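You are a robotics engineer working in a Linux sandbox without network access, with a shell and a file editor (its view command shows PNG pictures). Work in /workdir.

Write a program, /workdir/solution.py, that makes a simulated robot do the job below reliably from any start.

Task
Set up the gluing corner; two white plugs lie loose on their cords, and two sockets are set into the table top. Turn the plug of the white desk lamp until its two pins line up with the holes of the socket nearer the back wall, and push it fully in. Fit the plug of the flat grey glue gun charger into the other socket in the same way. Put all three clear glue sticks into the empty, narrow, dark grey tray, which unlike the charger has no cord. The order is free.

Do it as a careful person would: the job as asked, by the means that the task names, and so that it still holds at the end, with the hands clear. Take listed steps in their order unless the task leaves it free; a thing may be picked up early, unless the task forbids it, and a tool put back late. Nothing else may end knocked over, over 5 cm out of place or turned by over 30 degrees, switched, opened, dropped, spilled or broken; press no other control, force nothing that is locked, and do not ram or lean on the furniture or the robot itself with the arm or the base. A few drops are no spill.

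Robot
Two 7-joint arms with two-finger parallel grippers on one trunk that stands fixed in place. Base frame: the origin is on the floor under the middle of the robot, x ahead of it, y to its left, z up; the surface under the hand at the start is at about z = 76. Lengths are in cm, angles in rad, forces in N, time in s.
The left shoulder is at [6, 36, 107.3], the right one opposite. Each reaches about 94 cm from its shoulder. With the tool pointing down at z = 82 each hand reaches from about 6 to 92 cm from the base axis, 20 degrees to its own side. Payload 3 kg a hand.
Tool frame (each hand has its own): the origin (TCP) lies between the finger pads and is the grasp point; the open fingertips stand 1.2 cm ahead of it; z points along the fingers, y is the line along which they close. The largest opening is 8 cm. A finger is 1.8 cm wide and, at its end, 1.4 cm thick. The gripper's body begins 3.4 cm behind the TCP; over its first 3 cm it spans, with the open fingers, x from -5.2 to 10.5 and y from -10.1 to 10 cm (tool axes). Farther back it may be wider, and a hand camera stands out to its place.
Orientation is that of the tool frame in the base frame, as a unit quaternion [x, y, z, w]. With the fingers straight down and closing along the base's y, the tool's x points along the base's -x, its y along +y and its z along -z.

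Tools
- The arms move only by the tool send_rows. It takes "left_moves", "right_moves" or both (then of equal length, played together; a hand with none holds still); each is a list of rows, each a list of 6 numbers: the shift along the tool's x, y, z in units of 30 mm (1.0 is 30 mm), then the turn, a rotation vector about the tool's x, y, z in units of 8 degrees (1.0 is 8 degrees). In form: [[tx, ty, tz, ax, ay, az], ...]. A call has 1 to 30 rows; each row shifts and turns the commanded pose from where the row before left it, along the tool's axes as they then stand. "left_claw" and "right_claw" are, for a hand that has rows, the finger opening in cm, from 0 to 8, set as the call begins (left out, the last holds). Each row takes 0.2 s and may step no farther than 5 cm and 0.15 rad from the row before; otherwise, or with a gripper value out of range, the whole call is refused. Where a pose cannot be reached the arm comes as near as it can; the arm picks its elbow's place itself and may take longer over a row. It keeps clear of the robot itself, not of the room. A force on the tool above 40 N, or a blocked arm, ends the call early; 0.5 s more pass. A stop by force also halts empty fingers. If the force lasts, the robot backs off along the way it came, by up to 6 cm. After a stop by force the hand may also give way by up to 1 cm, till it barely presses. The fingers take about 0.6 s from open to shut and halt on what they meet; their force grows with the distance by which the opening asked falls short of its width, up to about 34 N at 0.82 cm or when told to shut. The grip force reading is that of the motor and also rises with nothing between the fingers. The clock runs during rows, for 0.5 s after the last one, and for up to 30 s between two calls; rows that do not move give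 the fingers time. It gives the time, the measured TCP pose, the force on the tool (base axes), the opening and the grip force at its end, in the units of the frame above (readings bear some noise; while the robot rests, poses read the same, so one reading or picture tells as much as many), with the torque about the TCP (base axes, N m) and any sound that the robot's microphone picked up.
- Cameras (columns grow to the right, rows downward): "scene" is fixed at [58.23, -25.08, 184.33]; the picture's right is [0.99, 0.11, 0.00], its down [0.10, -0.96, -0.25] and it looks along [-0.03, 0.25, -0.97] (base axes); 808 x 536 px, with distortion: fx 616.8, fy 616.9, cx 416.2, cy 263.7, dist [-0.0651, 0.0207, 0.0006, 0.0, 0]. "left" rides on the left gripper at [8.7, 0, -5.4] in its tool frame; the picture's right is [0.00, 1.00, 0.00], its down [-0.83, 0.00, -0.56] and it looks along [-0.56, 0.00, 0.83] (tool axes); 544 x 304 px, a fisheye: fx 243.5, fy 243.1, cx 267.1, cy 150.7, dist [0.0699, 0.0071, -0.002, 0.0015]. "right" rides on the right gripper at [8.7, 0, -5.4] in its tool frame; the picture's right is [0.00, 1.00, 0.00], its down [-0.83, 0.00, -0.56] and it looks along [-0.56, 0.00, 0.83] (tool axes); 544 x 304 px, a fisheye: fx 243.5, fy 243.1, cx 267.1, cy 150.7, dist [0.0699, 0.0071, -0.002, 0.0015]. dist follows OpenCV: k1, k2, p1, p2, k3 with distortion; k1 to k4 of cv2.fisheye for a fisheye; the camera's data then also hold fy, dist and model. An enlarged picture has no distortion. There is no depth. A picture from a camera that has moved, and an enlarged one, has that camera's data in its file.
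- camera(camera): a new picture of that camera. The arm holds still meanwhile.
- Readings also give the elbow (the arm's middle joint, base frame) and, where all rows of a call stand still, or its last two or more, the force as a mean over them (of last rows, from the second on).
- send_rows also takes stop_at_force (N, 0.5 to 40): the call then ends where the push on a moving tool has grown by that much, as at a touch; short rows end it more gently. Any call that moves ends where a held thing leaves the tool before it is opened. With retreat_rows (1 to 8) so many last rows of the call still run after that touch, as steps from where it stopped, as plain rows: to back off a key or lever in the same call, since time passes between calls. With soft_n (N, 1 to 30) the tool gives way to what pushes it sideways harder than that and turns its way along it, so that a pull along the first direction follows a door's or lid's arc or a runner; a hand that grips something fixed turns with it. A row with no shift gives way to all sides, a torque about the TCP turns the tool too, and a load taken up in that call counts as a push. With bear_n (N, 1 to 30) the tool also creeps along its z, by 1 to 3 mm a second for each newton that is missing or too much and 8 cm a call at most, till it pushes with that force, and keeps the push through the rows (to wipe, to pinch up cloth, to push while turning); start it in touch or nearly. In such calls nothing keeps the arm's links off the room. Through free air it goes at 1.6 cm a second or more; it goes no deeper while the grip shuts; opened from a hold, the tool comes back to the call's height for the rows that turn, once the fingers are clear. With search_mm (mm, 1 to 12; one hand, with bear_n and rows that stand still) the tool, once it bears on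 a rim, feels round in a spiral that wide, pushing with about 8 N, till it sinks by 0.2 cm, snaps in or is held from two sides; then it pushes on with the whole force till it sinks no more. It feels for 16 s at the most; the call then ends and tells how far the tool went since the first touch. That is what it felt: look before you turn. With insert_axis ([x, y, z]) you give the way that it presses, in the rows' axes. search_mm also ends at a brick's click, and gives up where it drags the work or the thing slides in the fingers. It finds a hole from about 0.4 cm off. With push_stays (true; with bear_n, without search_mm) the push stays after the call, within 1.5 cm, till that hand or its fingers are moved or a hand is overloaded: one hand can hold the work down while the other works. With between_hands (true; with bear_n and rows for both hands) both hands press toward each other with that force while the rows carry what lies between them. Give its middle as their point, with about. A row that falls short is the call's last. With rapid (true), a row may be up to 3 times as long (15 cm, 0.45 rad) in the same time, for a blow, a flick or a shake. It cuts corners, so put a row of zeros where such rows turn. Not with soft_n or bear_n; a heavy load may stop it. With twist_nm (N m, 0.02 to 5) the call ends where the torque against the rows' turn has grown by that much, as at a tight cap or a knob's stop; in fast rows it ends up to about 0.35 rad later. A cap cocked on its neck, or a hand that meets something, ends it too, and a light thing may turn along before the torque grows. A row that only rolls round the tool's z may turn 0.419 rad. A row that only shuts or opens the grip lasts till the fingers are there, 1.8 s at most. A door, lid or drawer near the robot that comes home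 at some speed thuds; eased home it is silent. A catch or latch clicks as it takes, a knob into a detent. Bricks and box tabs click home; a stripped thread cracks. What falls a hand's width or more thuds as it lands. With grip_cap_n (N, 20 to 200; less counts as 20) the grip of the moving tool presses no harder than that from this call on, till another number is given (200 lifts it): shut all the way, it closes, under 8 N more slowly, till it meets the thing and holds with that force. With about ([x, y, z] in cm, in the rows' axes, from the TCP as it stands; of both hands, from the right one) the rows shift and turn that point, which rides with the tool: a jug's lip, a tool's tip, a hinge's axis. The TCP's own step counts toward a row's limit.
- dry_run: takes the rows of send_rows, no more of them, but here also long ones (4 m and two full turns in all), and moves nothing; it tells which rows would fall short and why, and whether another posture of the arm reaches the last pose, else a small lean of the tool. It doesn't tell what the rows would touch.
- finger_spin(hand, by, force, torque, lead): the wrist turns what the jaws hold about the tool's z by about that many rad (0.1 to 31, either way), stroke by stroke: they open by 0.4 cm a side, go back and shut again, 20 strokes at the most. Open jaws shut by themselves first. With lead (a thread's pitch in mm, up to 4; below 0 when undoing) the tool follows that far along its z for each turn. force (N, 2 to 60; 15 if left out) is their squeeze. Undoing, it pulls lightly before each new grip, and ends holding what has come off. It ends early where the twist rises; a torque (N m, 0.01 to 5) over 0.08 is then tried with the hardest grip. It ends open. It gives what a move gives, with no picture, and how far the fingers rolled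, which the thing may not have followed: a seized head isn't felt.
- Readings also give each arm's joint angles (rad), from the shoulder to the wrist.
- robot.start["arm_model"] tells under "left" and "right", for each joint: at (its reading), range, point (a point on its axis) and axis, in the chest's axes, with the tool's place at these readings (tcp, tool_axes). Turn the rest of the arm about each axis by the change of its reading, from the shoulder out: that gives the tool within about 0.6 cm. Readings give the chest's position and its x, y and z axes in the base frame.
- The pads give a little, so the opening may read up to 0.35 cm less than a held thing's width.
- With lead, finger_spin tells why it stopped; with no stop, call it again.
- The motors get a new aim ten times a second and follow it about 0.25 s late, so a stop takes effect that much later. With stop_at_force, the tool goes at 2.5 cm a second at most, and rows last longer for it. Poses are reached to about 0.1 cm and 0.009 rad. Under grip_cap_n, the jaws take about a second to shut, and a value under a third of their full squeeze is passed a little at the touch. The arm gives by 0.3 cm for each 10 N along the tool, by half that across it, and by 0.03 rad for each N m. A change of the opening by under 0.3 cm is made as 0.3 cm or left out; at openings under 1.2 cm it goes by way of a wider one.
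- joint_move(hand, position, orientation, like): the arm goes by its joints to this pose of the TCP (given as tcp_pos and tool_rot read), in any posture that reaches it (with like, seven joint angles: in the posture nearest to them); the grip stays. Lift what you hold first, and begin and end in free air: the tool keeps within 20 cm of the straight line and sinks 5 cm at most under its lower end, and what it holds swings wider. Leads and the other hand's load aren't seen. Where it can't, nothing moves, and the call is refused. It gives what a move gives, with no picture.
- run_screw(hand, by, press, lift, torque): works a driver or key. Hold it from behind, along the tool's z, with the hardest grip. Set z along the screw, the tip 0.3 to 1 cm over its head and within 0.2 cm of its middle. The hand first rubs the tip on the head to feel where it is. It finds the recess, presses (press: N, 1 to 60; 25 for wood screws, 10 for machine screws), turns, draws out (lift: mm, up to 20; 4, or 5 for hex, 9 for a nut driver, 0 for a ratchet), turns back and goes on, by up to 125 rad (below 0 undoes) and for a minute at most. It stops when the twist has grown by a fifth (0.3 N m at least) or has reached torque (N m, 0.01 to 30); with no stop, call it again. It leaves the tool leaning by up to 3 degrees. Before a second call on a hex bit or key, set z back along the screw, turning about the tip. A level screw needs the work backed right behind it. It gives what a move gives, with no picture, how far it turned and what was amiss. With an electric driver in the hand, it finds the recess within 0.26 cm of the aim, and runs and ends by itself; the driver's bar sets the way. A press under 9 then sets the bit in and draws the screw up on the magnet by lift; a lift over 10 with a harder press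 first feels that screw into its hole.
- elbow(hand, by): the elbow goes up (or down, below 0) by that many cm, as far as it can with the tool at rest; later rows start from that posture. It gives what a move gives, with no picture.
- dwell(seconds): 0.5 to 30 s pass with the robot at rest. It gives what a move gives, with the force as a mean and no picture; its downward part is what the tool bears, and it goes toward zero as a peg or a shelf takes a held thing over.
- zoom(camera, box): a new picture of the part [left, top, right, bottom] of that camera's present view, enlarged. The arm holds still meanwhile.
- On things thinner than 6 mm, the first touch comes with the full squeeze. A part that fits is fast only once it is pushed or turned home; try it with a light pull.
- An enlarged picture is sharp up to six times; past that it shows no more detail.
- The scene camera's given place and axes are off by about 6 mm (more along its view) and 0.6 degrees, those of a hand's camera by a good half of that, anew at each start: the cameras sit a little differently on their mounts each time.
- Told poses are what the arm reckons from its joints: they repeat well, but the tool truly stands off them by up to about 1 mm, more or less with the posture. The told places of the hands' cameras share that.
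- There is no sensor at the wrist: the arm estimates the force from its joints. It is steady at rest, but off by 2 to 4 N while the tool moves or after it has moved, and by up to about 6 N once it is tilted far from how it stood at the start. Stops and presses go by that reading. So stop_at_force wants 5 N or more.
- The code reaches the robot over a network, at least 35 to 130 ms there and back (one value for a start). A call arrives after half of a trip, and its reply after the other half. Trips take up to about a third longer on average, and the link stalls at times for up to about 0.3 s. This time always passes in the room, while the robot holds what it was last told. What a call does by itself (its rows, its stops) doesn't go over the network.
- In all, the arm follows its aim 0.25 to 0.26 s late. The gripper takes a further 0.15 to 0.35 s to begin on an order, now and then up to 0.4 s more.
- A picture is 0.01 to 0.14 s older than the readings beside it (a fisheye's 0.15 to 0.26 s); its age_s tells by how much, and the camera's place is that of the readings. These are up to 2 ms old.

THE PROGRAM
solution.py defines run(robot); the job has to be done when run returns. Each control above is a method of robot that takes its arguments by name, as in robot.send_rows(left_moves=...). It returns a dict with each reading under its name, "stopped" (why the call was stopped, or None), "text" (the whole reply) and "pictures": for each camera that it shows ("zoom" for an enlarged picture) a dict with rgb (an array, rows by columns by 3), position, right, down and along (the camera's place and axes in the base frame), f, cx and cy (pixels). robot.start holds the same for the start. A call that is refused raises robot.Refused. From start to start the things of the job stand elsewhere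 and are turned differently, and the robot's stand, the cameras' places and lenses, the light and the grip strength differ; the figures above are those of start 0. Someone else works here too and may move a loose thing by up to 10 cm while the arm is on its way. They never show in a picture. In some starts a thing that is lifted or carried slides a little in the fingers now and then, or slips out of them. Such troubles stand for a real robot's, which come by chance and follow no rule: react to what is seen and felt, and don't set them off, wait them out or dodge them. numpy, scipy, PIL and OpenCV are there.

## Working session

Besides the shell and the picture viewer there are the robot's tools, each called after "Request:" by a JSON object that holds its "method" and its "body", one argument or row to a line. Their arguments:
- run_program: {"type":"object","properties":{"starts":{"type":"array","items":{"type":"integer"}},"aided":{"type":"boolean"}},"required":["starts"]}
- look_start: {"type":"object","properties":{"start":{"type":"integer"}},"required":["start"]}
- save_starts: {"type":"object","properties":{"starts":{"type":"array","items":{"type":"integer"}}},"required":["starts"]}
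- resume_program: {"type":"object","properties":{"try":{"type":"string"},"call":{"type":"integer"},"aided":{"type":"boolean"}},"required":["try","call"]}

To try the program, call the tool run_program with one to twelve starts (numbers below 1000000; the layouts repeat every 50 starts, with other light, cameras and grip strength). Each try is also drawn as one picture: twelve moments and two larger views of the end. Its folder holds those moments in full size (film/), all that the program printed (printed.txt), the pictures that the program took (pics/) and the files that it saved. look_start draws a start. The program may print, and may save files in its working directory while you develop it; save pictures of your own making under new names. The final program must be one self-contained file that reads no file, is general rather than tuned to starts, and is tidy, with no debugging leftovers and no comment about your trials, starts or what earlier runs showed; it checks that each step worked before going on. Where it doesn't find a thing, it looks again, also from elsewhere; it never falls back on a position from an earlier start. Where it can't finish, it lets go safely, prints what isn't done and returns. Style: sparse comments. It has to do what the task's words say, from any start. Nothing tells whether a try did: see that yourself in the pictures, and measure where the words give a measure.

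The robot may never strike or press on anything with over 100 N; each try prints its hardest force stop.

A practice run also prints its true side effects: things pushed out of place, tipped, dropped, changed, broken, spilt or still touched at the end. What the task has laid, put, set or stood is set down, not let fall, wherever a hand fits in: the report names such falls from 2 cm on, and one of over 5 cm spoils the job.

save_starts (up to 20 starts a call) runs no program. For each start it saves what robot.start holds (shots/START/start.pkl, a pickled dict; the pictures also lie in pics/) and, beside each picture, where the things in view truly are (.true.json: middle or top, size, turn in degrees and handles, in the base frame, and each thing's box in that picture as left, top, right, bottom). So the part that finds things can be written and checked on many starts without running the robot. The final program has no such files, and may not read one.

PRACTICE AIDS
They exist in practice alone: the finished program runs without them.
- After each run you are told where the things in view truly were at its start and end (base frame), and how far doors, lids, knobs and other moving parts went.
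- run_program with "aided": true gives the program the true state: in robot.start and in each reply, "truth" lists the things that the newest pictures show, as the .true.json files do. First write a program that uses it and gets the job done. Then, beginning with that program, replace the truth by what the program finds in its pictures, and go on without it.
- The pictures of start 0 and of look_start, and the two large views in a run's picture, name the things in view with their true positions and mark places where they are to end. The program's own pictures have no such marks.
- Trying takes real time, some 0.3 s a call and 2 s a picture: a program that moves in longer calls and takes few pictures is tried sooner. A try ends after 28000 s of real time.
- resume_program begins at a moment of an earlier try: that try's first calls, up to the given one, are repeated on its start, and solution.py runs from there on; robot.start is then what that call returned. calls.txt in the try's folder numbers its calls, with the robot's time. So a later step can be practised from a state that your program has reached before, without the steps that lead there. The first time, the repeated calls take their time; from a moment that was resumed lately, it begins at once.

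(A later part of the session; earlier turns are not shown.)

View /workdir/dev/a.png

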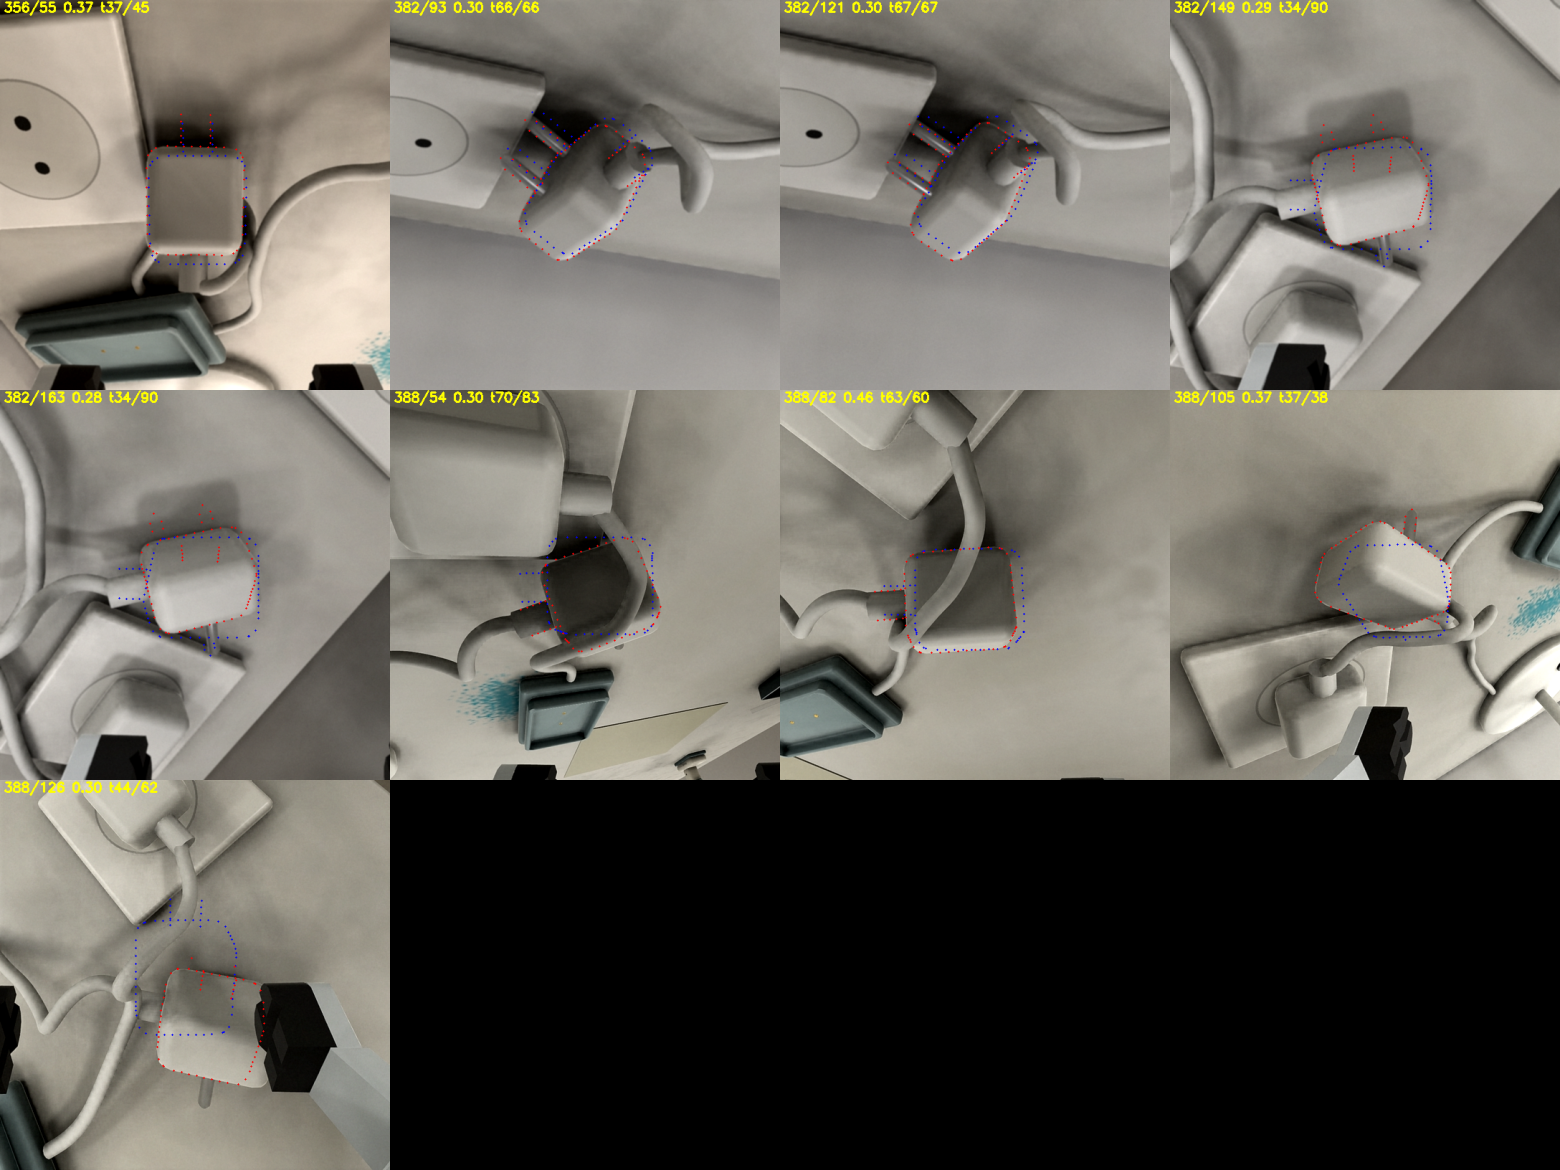

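```bash
cd /workdir && wc -l src/*.py && cat src/j_job.py
```

```text
    89 src/a_geom.py
    89 src/b_kin.py
   118 src/c_cam.py
   165 src/d_fit.py
   404 src/e_find.py
   126 src/f_cord.py
   211 src/g_robot.py
   301 src/h_plan.py
   305 src/i_scene.py
   718 src/j_job.py
  2526 total
# ---------------------------------------------------------------- the job

AT_EDGE = np.array([-5.0, 0, -0.55])
LOOKOUTS = [(-62, 8), (-62, 40), (-38, 40), (-38, 8), (-14, 10)]
STICK_COUNT = 3
EASY_REACH = 79.0


def difference(a, b):
    return norm(a.centre - b.centre), norm(rotvec(a.frame.T @ b.frame))


def roll_of(plug):
    """How far a plug is rolled about its cord."""
    return np.arctan2(-plug.frame[2, 0], plug.frame[2, 2])


def righted(plug, most=None):
    """The plug rolled back toward upright, by default only if its roll is too small to be measured."""
    roll = roll_of(plug)
    most = max(0.3 - abs(roll), 0) if most is None else most
    return Pose(plug.centre, plug.frame @ rot([0, -np.clip(roll, -most, most), 0]), plug.score)


class Load:
    """A thing in a hand: its pose in the tool frame, and where it was picked up."""

    def __init__(self, plan, held, blocks):
        self.arm, self.handling, self.held, self.blocks = plan.arm, plan.handling, held, blocks
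        self.origin, self.left_at, self.wrist = self.pose, None, self.arm.joints[6]

    @property
    def pose(self):
        return self.arm.pose.carrying(self.held)

    def tool_at(self, pose):
        return pose.carrying(self.held.inverse())

    def route(self, goals):
        goal, path = plan_carry(self.arm, self.blocks, self.handling, self.held.inverse(), goals)
        if not goal:
            raise Setback("the thing cannot be carried there in this grasp")
        return goal, path

    def carry(self, path, height, shift=(0, 0, 0)):
        """Follows a planned path, but ends above its goal, and shifted if there is room for that."""
        arm, paths = self.arm, np.array([path, path])
        paths[:, -1, :3] += height * UP + np.outer([1, 0], shift)
        paths[:, -2, :2], paths[:, -2, 2] = paths[:, -1, :2], paths[:, -2:, 2].max(1)
        (cost,), _ = play(arm.chain, arm.joints[None], paths[:1], self.blocks, arm.gap)
        if not arm.follow(paths[int(cost >= BLOCKED)], pace=0.6):
            raise Setback("the thing slipped or was held back")


class Job:
    def __init__(self, robot):
        self.rig = Rig(robot)
        self.scene = self.load = None
        self.stowed, self.failures, self.fetches = 0, collections.Counter(), collections.Counter()
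        self.handlings = {name: copy.deepcopy(PLUG) for name in PLUGS}
        self.jams = []

    # -- getting about

    def travel(self, arm, target, claw=None, without=()):
        gap = arm.gap if claw is None else claw
        costs, _, paths = plan_travel(arm, self.scene.blocks(*without), waypoint(target.centre, target.frame)[None], gap)
        note("travel", arm.name, target.centre, costs[0])  # dbg
        if costs[0] >= BLOCKED:
            raise Setback("there is no clear way for the arm")
        if not arm.follow(paths[0], claw):
            raise Setback("the arm met something on its way")

    def park(self, arm, again=True):
        """Takes an arm to a place where it hides little from the overhead camera."""
        spots = [(40, 48, 106), (30, 56, 106), (42, 34, 108), (24, 62, 104), (48, 58, 108), (32, 40, 108)]
        targets = np.array([(x, arm.side * y, z, 0, 0, np.pi + arm.side * 0.26) for x, y, z in spots])
        costs, joints, paths = plan_travel(arm, self.scene.blocks(), targets, arm.gap)
        centres, radii = arm.chain.links(joints)
        centres = np.concatenate([centres, targets[:, None, :3] + 6 * UP], 1)
        eye = self.rig.overhead.wide.position
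        rays = unit(self.scene.area() - eye)
        offside = norm(np.cross((centres - eye)[:, :, None], rays))
        hidden = (offside < np.r_[radii + 1, 11][:, None]).any(1).mean(1)
        best = (costs + 60 * hidden + 0.1 * np.arange(len(spots))).argmin()
        if costs[best] > 5 or hidden[best] > 0.02: note("park", arm.name, best, costs, hidden)  # dbg
        if norm(targets[best, :3] - arm.pose.centre) > 1.5 and (costs[best] >= BLOCKED or not arm.follow(paths[best])):
            if again:
                arm.unwind()
                self.park(arm, False)

    def settle(self, arm, target):
        for _ in range(2):
            if norm(arm.pose.centre - target.centre) > 0.08 or difference(arm.pose, target)[1] > 0.015:
                arm.go(target.centre, target.frame, pace=0.5)

    # -- looking

    def find_table(self):
        camera = self.rig.overhead
        for attempt in range(3):
            for guess in table_candidates([camera.picture()])[:1 + attempt]:
                view = camera.zoom(guess.world([-SOCKET_SPACING / 2, 0, 0]), 17)
                far, near = (fit_socket(view, socket, 1.2) for socket in Scene(guess).sockets.values())
                note("table", guess.score, far.score, near.score)  # dbg
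                if min(far.score, near.score) > 0.25 and far.score + near.score > 0.85:
                    self.scene = Scene(Pose(far.centre, yawed(bearing(far.centre - near.centre))))
                    return
            for arm in self.rig.arms:
                arm.go([38 - 4 * attempt, arm.side * (46 + 8 * attempt), 108])
        raise Setback("the sockets cannot be seen")

    def measure_sockets(self):
        """Places the sockets by the hand camera, and corrects the overhead camera by them."""
        arm, scene = self.rig.arms[0], self.scene
        middle = scene.table.world([-SOCKET_SPACING / 2, 0, 0])
        out = bearing(middle - arm.chain.shoulder)
        self.travel(arm, Pose(middle - 9 * heading(out) + 18 * UP, tool_frame(out + np.pi, -0.35)), 6.0)
        arm.camera.calibrate()
        found = [fit_socket(arm.camera.zoom(socket.centre, 8), socket, 3.0) for socket in scene.sockets.values()]
        note("sockets", [s.score for s in found])  # dbg
        check("socket", found[0].centre), check("socket", found[1].centre)  # dbg
        if min(socket.score for socket in found) < 0.3:
            return
        camera = self.rig.overhead
        seen = camera.present().project([socket.centre for socket in scene.sockets.values()])
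        foot = np.r_[arm.camera.present().position[:2], PLATE_Z]
        real = np.array([socket.centre - foot for socket in found])
        real = foot + real * SOCKET_SPACING / norm(real[0] - real[1])
        check("socket", real[0]), check("socket", real[1])  # dbg
        scale = np.array([0.6, 0.6, 1.0, 0.01, 0.01, 0.01])

        def misfit(x):
            view = camera.wide.corrected(*np.split(x * scale, 2))
            return np.r_[(view.project(real) - seen).ravel() * view.pixel(middle) / 0.1, x]

        camera.shift, camera.turn = np.split(optimize.least_squares(misfit, np.zeros(6)).x * scale, 2)
        frame = yawed(bearing(real[0] - real[1]))
        scene.place(Pose(real.mean(0) + frame[:, 0] * SOCKET_SPACING / 2, frame))
        scene.read_lamp([arm.camera.picture()])

    def survey(self):
        for arm in self.rig.arms:
            self.park(arm)
        camera = self.rig.overhead
        views = Survey(camera, camera.tiles(self.scene.area(), 0.08))
        self.scene.read_lamp(views)
        self.scene.read_light(views[0])
        self.scene.read_boxes(views)
        self.scene.read_plugs(views)
        for name, plug in self.scene.plugs.items(): check(name + " plug", plug.world([0, 0, -0.95]), plug.frame)  # dbg
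        self.scene.read_sticks(views, 0.8 * (self.stowed >= STICK_COUNT))
        dump("survey", views=list(views), scene=self.scene)  # dbg
        return views

    def missing(self):
        """The readers for what is still needed but has not been seen."""
        scene = self.scene
        if len(scene.plugs) < len(PLUGS):
            yield scene.read_plugs
        if self.stowed < STICK_COUNT and not scene.tray:
            yield scene.read_boxes
        if self.stowed < STICK_COUNT and not scene.sticks:
            yield functools.partial(scene.read_sticks, least=0)

    def search(self, lookout):
        """Looks for what is missing with the nearer hand's camera, above the fingers in its picture."""
        spot, area = self.scene.table.world([*lookout, 0]), self.scene.area()
        arm, other = sorted(self.rig.arms, key=lambda arm: norm(spot - arm.chain.shoulder))
        out = bearing(spot - arm.chain.shoulder)
        self.park(other)
        self.travel(arm, Pose(spot - 6 * heading(out) + 26 * UP, tool_frame(out + np.pi)), 6.0)
        arm.camera.calibrate()
        views = Survey(arm.camera, arm.camera.tiles(area[norm(area - spot) < 18], 0.08))
        views[0].size = views[0].size * [1, 0.7]
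        for read in self.missing():
            read(views)
        note("searched", lookout, list(self.missing()) == [])  # dbg
        dump("search", views=list(views), scene=self.scene)  # dbg

    def look_at_plug(self, arm, plug):
        arm.camera.calibrate()
        view = arm.camera.zoom(plug.centre, 6)
        dump("plug", view=view, plug=plug, scene=self.scene)  # dbg
        found = fit_plug(view, plug.centre, 1.6, self.scene, bearing(plug.frame[:, 0]))
        for socket in self.scene.sockets.values():
            if norm((socket.centre - plug.centre)[:2]) < 2:
                plugged = fit_plugged(view, socket)
                found = plugged if plugged.score > found.score - 0.05 else found
        note("plug seen", found.centre - plug.centre, found.score, np.degrees(found.tilt))  # dbg
        check("plug", found.world([0, 0, -0.95]), found.frame)  # dbg
        if found.score < 0.3:
            self.scene.mirages.append(plug.centre)
            raise Setback("the plug is not where it was")
        return righted(found)

    def inspect(self, plug):
        """Looks at a plug from the side."""
        arm = self.rig.arms[0]
        out = (plug.centre - arm.chain.shoulder) * [1, 1, 0]
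        back = unit(out) * max(norm(out) - EASY_REACH + 6, 6)
        self.travel(arm, Pose(plug.centre - back + 12 * UP, tool_frame(bearing(-out), -0.2)), 6.0)
        return self.look_at_plug(arm, plug)

    def look_at_held_plug(self, felt=None):
        arm, held = self.load.arm, self.load.held
        if not -0.5 < arm.gap - 2 * PLUG_HALF[np.abs(held.frame[1]).argmax()] < 0.3:
            raise Setback("the plug is not squarely in the fingers")
        view = arm.camera.zoom(self.load.pose.centre, 3.8)
        floor = float(self.scene.floor(self.load.pose.centre)) + 0.1
        dump("held", view=view, tool=arm.pose, held=held, floor=floor, gap=arm.gap, felt=felt)  # dbg
        self.load.held = fit_held_plug(view, arm.pose, held, floor, felt)
        note("held", self.load.held.centre, "was", held.centre, np.degrees(rotvec(self.load.held.frame @ held.frame.T)), self.load.held.score)  # dbg
        check("plug", self.load.pose.world([0, 0, -0.95]), self.load.pose.frame)  # dbg

    def look_at_stick(self, arm, stick):
        arm.camera.calibrate()
        views = Survey(None, [arm.camera.zoom(stick.centre, 10)])
        dump("stick", view=views[0], stick=stick, scene=self.scene)  # dbg
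        top = TopView(views, stick.centre, 0.0, (-11, 11), (-11, 11), 0.1)
        found = [other for other in self.scene.sticks_in(top, views, 3, [stick]) if segment_gap(other, stick) < 2]
        if not found:
            self.scene.mirages.append(stick.centre)
            raise Setback("the glue stick is not where it was")
        along = found[0].local(stick.centre)[0]
        if 0.7 < abs(along) < 2:
            found[0].centre = found[0].world([along / 2, 0, 0])
        check("stick", found[0].centre, found[0].frame)  # dbg
        return found[0]

    # -- handling

    def take(self, thing, choose, look, without=()):
        """Goes over a thing, looks at it again and grasps it; returns the plan, if there is one."""
        for looks in range(3):
            plan = choose(thing)
            if plan is None:
                return None
            arm, tool = plan.arm, thing.carrying(plan.grasp)
            tool.frame = yawed(plan.skew) @ tool.frame
            note("plan", arm.name, plan.cost, "grasp", plan.grasp.centre, np.degrees(np.arcsin(plan.grasp.frame[2, 0])), "skew", np.degrees(plan.skew), "goal", self.scene.table.local(plan.goal.centre), "turn", np.degrees(plan.goal.turn))  # dbg
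            shift, turn = difference(arm.pose, tool.raised(HOVER))
            if looks and shift < 3 and turn < 0.5:
                break
            for other in self.rig.arms:
                if other is not arm and other.pose.centre[2] < TABLE_Z + 27:
                    self.park(other)
            self.travel(arm, tool.raised(HOVER), max(plan.handling.opening, 5.8), without)
            if looks < 2:
                thing = look(arm, thing)
        arm.go(tool.centre + 3 * UP, tool.frame, plan.handling.opening, pace=0.5)
        reached = arm.go(tool.centre, tool.frame, pace=0.4, stop_at_force=12)
        if not reached and arm.pose.centre[2] > tool.centre[2] + 0.5:
            raise Setback("the fingers came down on something")
        arm.grip(0)
        self.load = Load(plan, arm.pose.inverse().carrying(tool.carrying(plan.grasp.inverse())),
                         self.scene.blocks(*without))
        return plan

    def let_go(self):
        load, self.load = self.load, None
        load.left_at = load.pose
        load.arm.grip(load.handling.release)
        load.arm.go(load.arm.pose.centre + HOVER * UP, pace=0.5)

    def set_down(self, goals):
        """Leaves the thing in hand on the table, at the best of some places."""
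        _, path = self.load.route(goals)
        self.load.carry(path, 2.5)
        self.load.arm.go(path[-1, :3], pace=0.3, stop_at_force=10)
        self.let_go()

    def put_back(self, goals=()):
        """Sets down what the hand holds, where it was picked up or at one of these places near there."""
        load, arm = self.load, self.load.arm
        arm.grip(0)
        if arm.gap < 0.25:
            return
        home = min(goals_at(load.pose, load.origin), key=lambda goal: abs(arm.joints[6] - load.wrist - goal.turn))
        least = min((goal.cost for goal in goals), default=0)
        goals = [Goal(goal, goal.cost - least, goal.turn + home.turn) for goal in goals]
        if goals or norm(load.pose.centre - home.centre) > 0.5:
            try:
                return self.set_down([*goals, Goal(home, 20, home.turn)])
            except Setback:
                arm.go(arm.pose.centre + (home.centre - load.pose.centre)[2] * UP, pace=0.3, stop_at_force=10)
        self.let_go()

    def recover(self):
        """Puts back what a hand still holds, and lifts the hands off the table."""
        if self.load:
            self.put_back()
        self.load = None
        for arm in self.rig.arms:
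            if arm.pose.centre[2] < TABLE_Z + 8:
                arm.go(arm.pose.centre + HOVER * UP, pace=0.5)

    # -- plugs

    def plug_goals(self, endings, plug):
< truncated lines 313-446 >
...er(name, blocks)
        try:
            if plan.goal.ending:
                plan.grasp.score += 2
                self.plug_in(name, endings)
            else:
                self.set_down([plan.goal])
        except Setback:
            if self.load and norm((load.origin.centre - load.arm.chain.shoulder)[:2]) > EASY_REACH + 5:
                self.put_back(self.handier_goals(load.arm, blocks, name, endings, load.origin))
            raise
        finally:
            scene.moved(name, load.pose if self.load else load.left_at)

    def plug_in(self, name, endings):
        arm, load, socket = self.load.arm, self.load, self.scene.sockets[name]
        self.look_at_held_plug()
        if norm(load.held.centre) > 2.2:
            raise Setback("the fingers hold the plug too near its edge")
        arm.go(arm.pose.centre + 2.5 * UP, pace=0.5)
        self.look_at_held_plug()
        for _ in range(6):
            goal, path = load.route(self.plug_goals(endings, load.pose))
            seat = goal.ending.seat
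            endings = [Ending(seat, 0.0, seat, 0.0, NOWHERE)]
            note("pivot" if goal.facing.any() else "seat", "tilt", np.degrees(goal.tilt), "via", self.scene.table.local(goal.via))  # dbg
            if goal.facing.any():
                self.pivot(socket, goal, path)
            elif self.align(socket, goal, path) and self.insert(name, seat):
                return
            else:
                arm.go(arm.pose.centre + 3 * UP, pace=0.3)
                self.look_at_held_plug()
        raise Setback("the pins do not find the holes")

    def pivot(self, socket, goal, path):
        """Turns the plug in the fingers: the plate's edge holds its pins back while the hand moves over them."""
        load, arm = self.load, self.load.arm
        load.carry(path, 2)
        self.look_at_held_plug()
        grasp, seat = load.held.inverse(), goal.ending.seat
        frames, costs = lean_costs(arm, load.blocks, seat.world([grasp.centre]), goal.facing)
        beyond = rot(0.25 * socket.frame[:, 1])
        shares = np.r_[0, np.linspace(0, 1, 7)][:, None]
        tools, plugs = (rot(shares * rotvec(beyond @ end @ start.T)) @ start
                        for start, end in ((arm.pose.frame, frames[costs.argmin()]), (load.pose.frame, seat.frame)))
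        pins = socket.world(AT_EDGE + np.outer([0, 0.7, 0.85, 0.95, 0.95, 0.95, 0.95, 0.95], [1, 0, 0]))
        path = np.concatenate([[arm.point], waypoint(pins + plugs @ (grasp.centre - PIN_ENDS), tools)])
        path[:, 5] = np.unwrap(path[:, 5])
        arm.follow(path, pace=0.3)
        arm.nudge(np.zeros(3)); note("pivoted", arm.force, arm.pose.centre - path[-1, :3], "lean", np.degrees(np.arcsin(tools[[0, -1], 2, 0])), "rel", np.degrees(rotvec(tools[-1].T @ plugs[-1] @ load.held.frame.T)))  # dbg
        likely = tools[-1].T @ plugs[-1]
        load.held = Pose(-likely @ grasp.centre, likely)
        arm.go(arm.pose.centre - 1.0 * socket.frame[:, 0], pace=0.3)
        arm.go(arm.pose.centre + 3 * UP, pace=0.3)
        self.look_at_held_plug(Pose(socket.world(AT_EDGE - [0.1, 0, 0]), socket.frame))

    def align(self, socket, goal, path):
        """Brings the pins just over the holes, as the hand camera sees both; False if the plug slipped too far."""
        load, arm = self.load, self.load.arm
        planned = load.tool_at(goal)
        lens = planned.world(arm.camera.place) - goal.centre
        ahead, lift = unit(planned.frame[:, 0] * [1, 1, 0]), 5.0
        shadow = max(dot(lens, ahead) + (2 - dot(lens, ahead)) * (lens[2] + lift + 1.2) / (lens[2] + z) for z in (-1.2, 1.2))
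        load.carry(path, lift, -ahead * np.clip(shadow + 2.7, 0, 5))
        if planned.frame[2, 2] > -0.85:
            self.rig.call("elbow", hand=arm.name, by=20)
        view = arm.camera.zoom(socket.centre, 5.5)
        dump("socket", view=view, socket=socket)  # dbg
        found = fit_socket(view, socket, 0.8)
        note("socket seen", found.centre - socket.centre, np.degrees(rotvec(found.frame @ socket.frame.T))[2], found.score)  # dbg
        check("socket", found.centre)  # dbg
        goal.ending.seat.centre = (found if found.score > 0.3 else socket).world(SEATED)
        for height in (1.5, 0.5):
            self.look_at_held_plug()
            target = load.tool_at(goal)
            if norm(rotvec(target.frame.T @ planned.frame)) > 0.14:
                return False
            target.frame = rot(rotvec(target.frame @ planned.frame.T) * [0.5, 0.5, 1]) @ planned.frame
            pins = goal.ending.seat.world(PIN_ENDS) + (PIN_LENGTH + height) * UP
            target.centre = pins - target.frame @ load.held.world(PIN_ENDS)
            arm.go(target.centre, target.frame, pace=0.4)
        self.settle(arm, target)
        return True

    def push(self, arm, rest, limit, line=UP):
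        """Pushes down a line up to a force, giving way across it, and eases off again; True if something snapped in."""
        aim, give, side, snapped = arm.pose.centre[2], 1 / 60, np.zeros(3), False
        for _ in range(14):
            push = arm.force - rest
            if push[2] > (22 if snapped else limit):
                break
            before, side = side, push - line * push[2] / line[2]
            give *= 0.4 if dot(side, before) < -16 else 1
            step = np.clip((36 - push[2]) / 30, 0.1, 0.4)
            reply = arm.nudge(np.clip(give * side, -0.2, 0.2) - step * UP)
            aim, snapped = aim - step, snapped or "snap" in reply["text"]
            note("push", arm.pose.centre[2], arm.force - rest, snapped)  # dbg
            if reply["stopped"]:
                return snapped
        arm.nudge((arm.pose.centre[2] - aim) * UP)
        note("eased", arm.pose.centre[2], arm.force - rest)  # dbg
        return snapped

    def insert(self, name, seat):
        """Feels the pins into the holes and pushes the plug home; False if the holes were missed."""
        scene, load, arm = self.scene, self.load, self.load.arm
        depth = lambda: seat.centre[2] + PIN_LENGTH - load.pose.centre[2]
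        arm.nudge(np.zeros(3))
        rest = arm.force
        heard = arm.nudge(-1.6 * UP, stop_at_force=10)["text"]
        note("touch", depth(), arm.force - rest)  # dbg
        if depth() < -0.6:
            raise Setback("something lies on the socket")
        if depth() < 0.45:
            heard += arm.send(np.zeros((2, 6)), bear_n=12, search_mm=5, insert_axis=(-UP @ arm.pose.frame).tolist())["text"]
            note("search", depth(), arm.force - rest)  # dbg
        straight = abs(load.held.inverse().centre[1]) < 0.9
        snapped = self.push(arm, rest, 0 if depth() < 0.35 else 33 if straight else 14) or "snap" in heard
        self.look_at_held_plug()
        reached = depth()
        note("end", reached, arm.force - rest, snapped)  # dbg
        if not snapped and reached < 0.5:
            return False
        self.let_go()
        if (not snapped or reached < PIN_LENGTH - 0.22) and not self.press(arm, name, seat, snapped):
            self.jams.append(seat)
            scene.moved(name, seat)
            self.free_cord(name, seat)
            if not self.press(arm, name, seat, snapped):
                raise Setback("the plug does not go fully in")
        scene.homes[name] = seat
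        return True

    def press(self, arm, name, seat, snapped):
        """Pushes a plug that stands in its holes home with the shut fingertips; True if it got there."""
        top = seat.world(SEATED)
        tool, tip = plan_press(arm, self.scene.blocks(name + " plug"), top)
        if not tool:
            raise Setback("the top of the plug is out of reach")
        note("press lean", np.degrees(tool.tilt) - 180)  # dbg
        self.travel(arm, tool.raised(4), 0.0)
        self.settle(arm, tool.raised(PIN_LENGTH + 0.3))
        arm.nudge(np.zeros(3))
        rest = arm.force
        heard = arm.nudge(-(PIN_LENGTH + 0.3) * UP, stop_at_force=10)["text"]
        note("press touch", arm.pose.world(tip) - top, arm.force - rest)  # dbg
        snapped = self.push(arm, rest, 33, arm.pose.world(tip) - self.scene.sockets[name].centre + 0.5 * UP) or snapped or "snap" in heard
        felt = arm.pose.world(tip)[2] - top[2]
        note("pressed", arm.pose.world(tip) - top, snapped)  # dbg
        arm.go(arm.pose.centre + 2 * UP, pace=0.5)
        arm.go(arm.pose.centre + 5 * UP, claw=PLUG.opening, pace=0.5)
        seen = fit_plugged(arm.camera.zoom(top, 5), self.scene.sockets[name])
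        note("press seen", seen.centre - seat.centre, seen.score); check("plug", seen.world([0, 0, -0.95]), seen.frame)  # dbg
        return seen.score > 0.25 and min(felt, seen.centre[2] - seat.centre[2]) < (0.25 if snapped else 0.12)

    # -- glue sticks

    def tray_goals(self, stick):
        tray = self.scene.tray
        local = [0, (-0.7, 0.7, 0)[self.stowed % 3], -0.3 + 0.75 * (self.stowed > 0)]
        return [goal for turn in (0, np.pi) for goal in goals_at(stick, Pose(tray.world(local), tray.frame @ yawed(turn)))]

    def staging_goals(self, blocks, stick):
        """Bare places toward the tray, for a stick that cannot be brought into it in one grasp."""
        scene, goals = self.scene, []
        for far, way, turn in itertools.product((7, 13, 22), np.arange(8) * np.pi / 4, (-0.6, 0, 0.6)):
            pose = Pose(stick.centre + far * heading(way), yawed(turn) @ stick.frame)
            line = pose.world(np.outer([-5, 0, 5], [1, 0, 0]))
            if scene.bare(line).all() and all(scene.vacant(blocks, point, 5.0) for point in line):
                goals.append(Goal(pose, 0.3 * norm(pose.centre - scene.tray.centre), turn))
        return goals

    def plan_stick(self, stick):
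        scene, arms, goals = self.scene, self.rig.arms, self.tray_goals(stick)
        blocks, tray = scene.blocks("tray"), [Block(scene.tray, -TRAY_HALF, TRAY_HALF)]
        for staging in (False, True):
            goals = self.staging_goals(blocks + tray, stick) if staging else goals
            for handling, skews in ((STICK, [0]), (STICK_NARROW, [0]), (STICK_ASKEW, [-20, 20, -40, 40])):
                plan = goals and plan_move(arms, blocks, handling, stick, goals, np.radians(skews), container=tray)
                if plan:
                    return plan
        plan = plan_move(arms, blocks, STICK_NARROW, stick, self.tray_goals(stick))
        scene.mirages += [stick.centre] * (plan is None)
        return plan

    def stow(self, stick):
        scene = self.scene
        plan = self.take(stick, self.plan_stick, self.look_at_stick, ("tray",))
        if not plan:
            raise Setback("no grasp was found")
        arm, load = plan.arm, self.load
        if not 0.25 < arm.gap < 1.0:
            raise Setback("the glue stick is not in the fingers")
        if flat_gap(scene.tray, TRAY_HALF, plan.goal.centre) > 0:
            return self.set_down([plan.goal])
        load.held.centre[1] = 0
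        goal, path = load.route(self.tray_goals(load.pose))
        load.carry(path, 3.5)
        view = arm.camera.zoom(scene.tray.centre, 11)
        dump("tray", view=view, tray=scene.tray, tool=arm.pose, held=load.held, scene=scene)  # dbg
        tray = fit_tray(view, scene.tray, (4, 2))
        note("tray", tray.centre - scene.tray.centre, tray.score, arm.gap)  # dbg
        check("tray", tray.centre, tray.frame)  # dbg
        check("stick", load.pose.centre, load.pose.frame)  # dbg
        if tray.score < 0.5 or norm(tray.centre - scene.tray.centre) > 1.5:
            scene.tray = None
            raise Setback("the tray is not where it was")
        target = load.tool_at(tray.carrying(scene.tray.inverse().carrying(goal)))
        scene.tray = tray
        self.settle(arm, target.raised(2.5))
        arm.go(target.centre, target.frame, pace=0.3, stop_at_force=10)
        self.let_go()
        dump("stowed", view=arm.camera.zoom(scene.tray.centre, 9), tray=tray, tool=arm.pose)  # dbg
        self.stowed += 1

    def stow_sticks(self):
        for stick in self.scene.sticks[:max(STICK_COUNT - self.stowed, 1)]:
            self.stow(stick)
            self.failures["sticks"] = 0

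    # -- the whole job

    def hindrance(self, name):
        """How much the other plug, its cord and the charger are in this one's way."""
        scene, plug, socket = self.scene, self.scene.plugs[name], self.scene.sockets[name]
        points = [point for other in scene.plugs if other != name and not scene.seated(other)
                  for point in (scene.plugs[other].centre, *scene.cords[other])]
        if not points:
            return 0.0
        gaps = cKDTree(np.array(points)[:, :2]).query(np.array([socket.centre, plug.centre, *scene.cords[name]])[:, :2])[0]
        covered = name == "lamp" and scene.charger_gap(np.array([socket.centre, *scene.cords[name]])) < 1
        tangled = (gaps[1:].min() < 1) * norm(plug.centre - socket.centre)
        return 0.8 * (gaps[0] < 3.5) + 0.3 * (gaps[1] < 3.5) + covered + 0.04 * tangled

    def steps(self):
        """What can be done next, each with its rank and name."""
        scene, steps = self.scene, []
        if scene.sticks and scene.tray and self.stowed < STICK_COUNT + 2:
            steps.append((0.0, "sticks", self.stow_sticks))
        for k, name in enumerate(PLUGS):
            if name in scene.plugs and not scene.seated(name):
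                steps.append((0.1 + 0.1 * k + self.hindrance(name), name, functools.partial(self.connect, name)))
        return [(rank + 0.6 * self.failures[name], name, act) for rank, name, act in steps if self.failures[name] < 6]

    def next_step(self):
        self.survey()
        for lookout in LOOKOUTS:
            if not self.steps() and any(self.missing()):
                with contextlib.suppress(Setback):
                    self.search(lookout)
        return min(self.steps(), default=None)

    def undone(self):
        left = [f"the {name}'s plug is not in its socket" for name in PLUGS
                if not (self.scene and self.scene.seated(name))]
        return left + ["not all glue sticks are in the tray"] * (self.stowed < STICK_COUNT)

    def work(self):
        self.find_table()
        self.measure_sockets()
        for _, name, act in itertools.islice(iter(self.next_step, None), 24):
            note("STEP", name)  # dbg
            try:
                act()
            except Setback as setback:
                print(f"Setback ({name}): {setback}")
                note("SETBACK", setback)  # dbg
                self.failures[name] += 1
                self.recover()
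                if self.failures[name] == 3:
                    for arm in self.rig.arms:
                        arm.unwind()
        dump("final", view=self.rig.overhead.zoom(self.scene.table.world([-20, 10, 0]), 26))  # dbg


def run(robot):
    job = Job(robot)
    try:
        job.work()
    except Setback as setback:
        print("Giving up:", setback)
        job.recover()
    for line in job.undone():
        print("Not done:", line)
```

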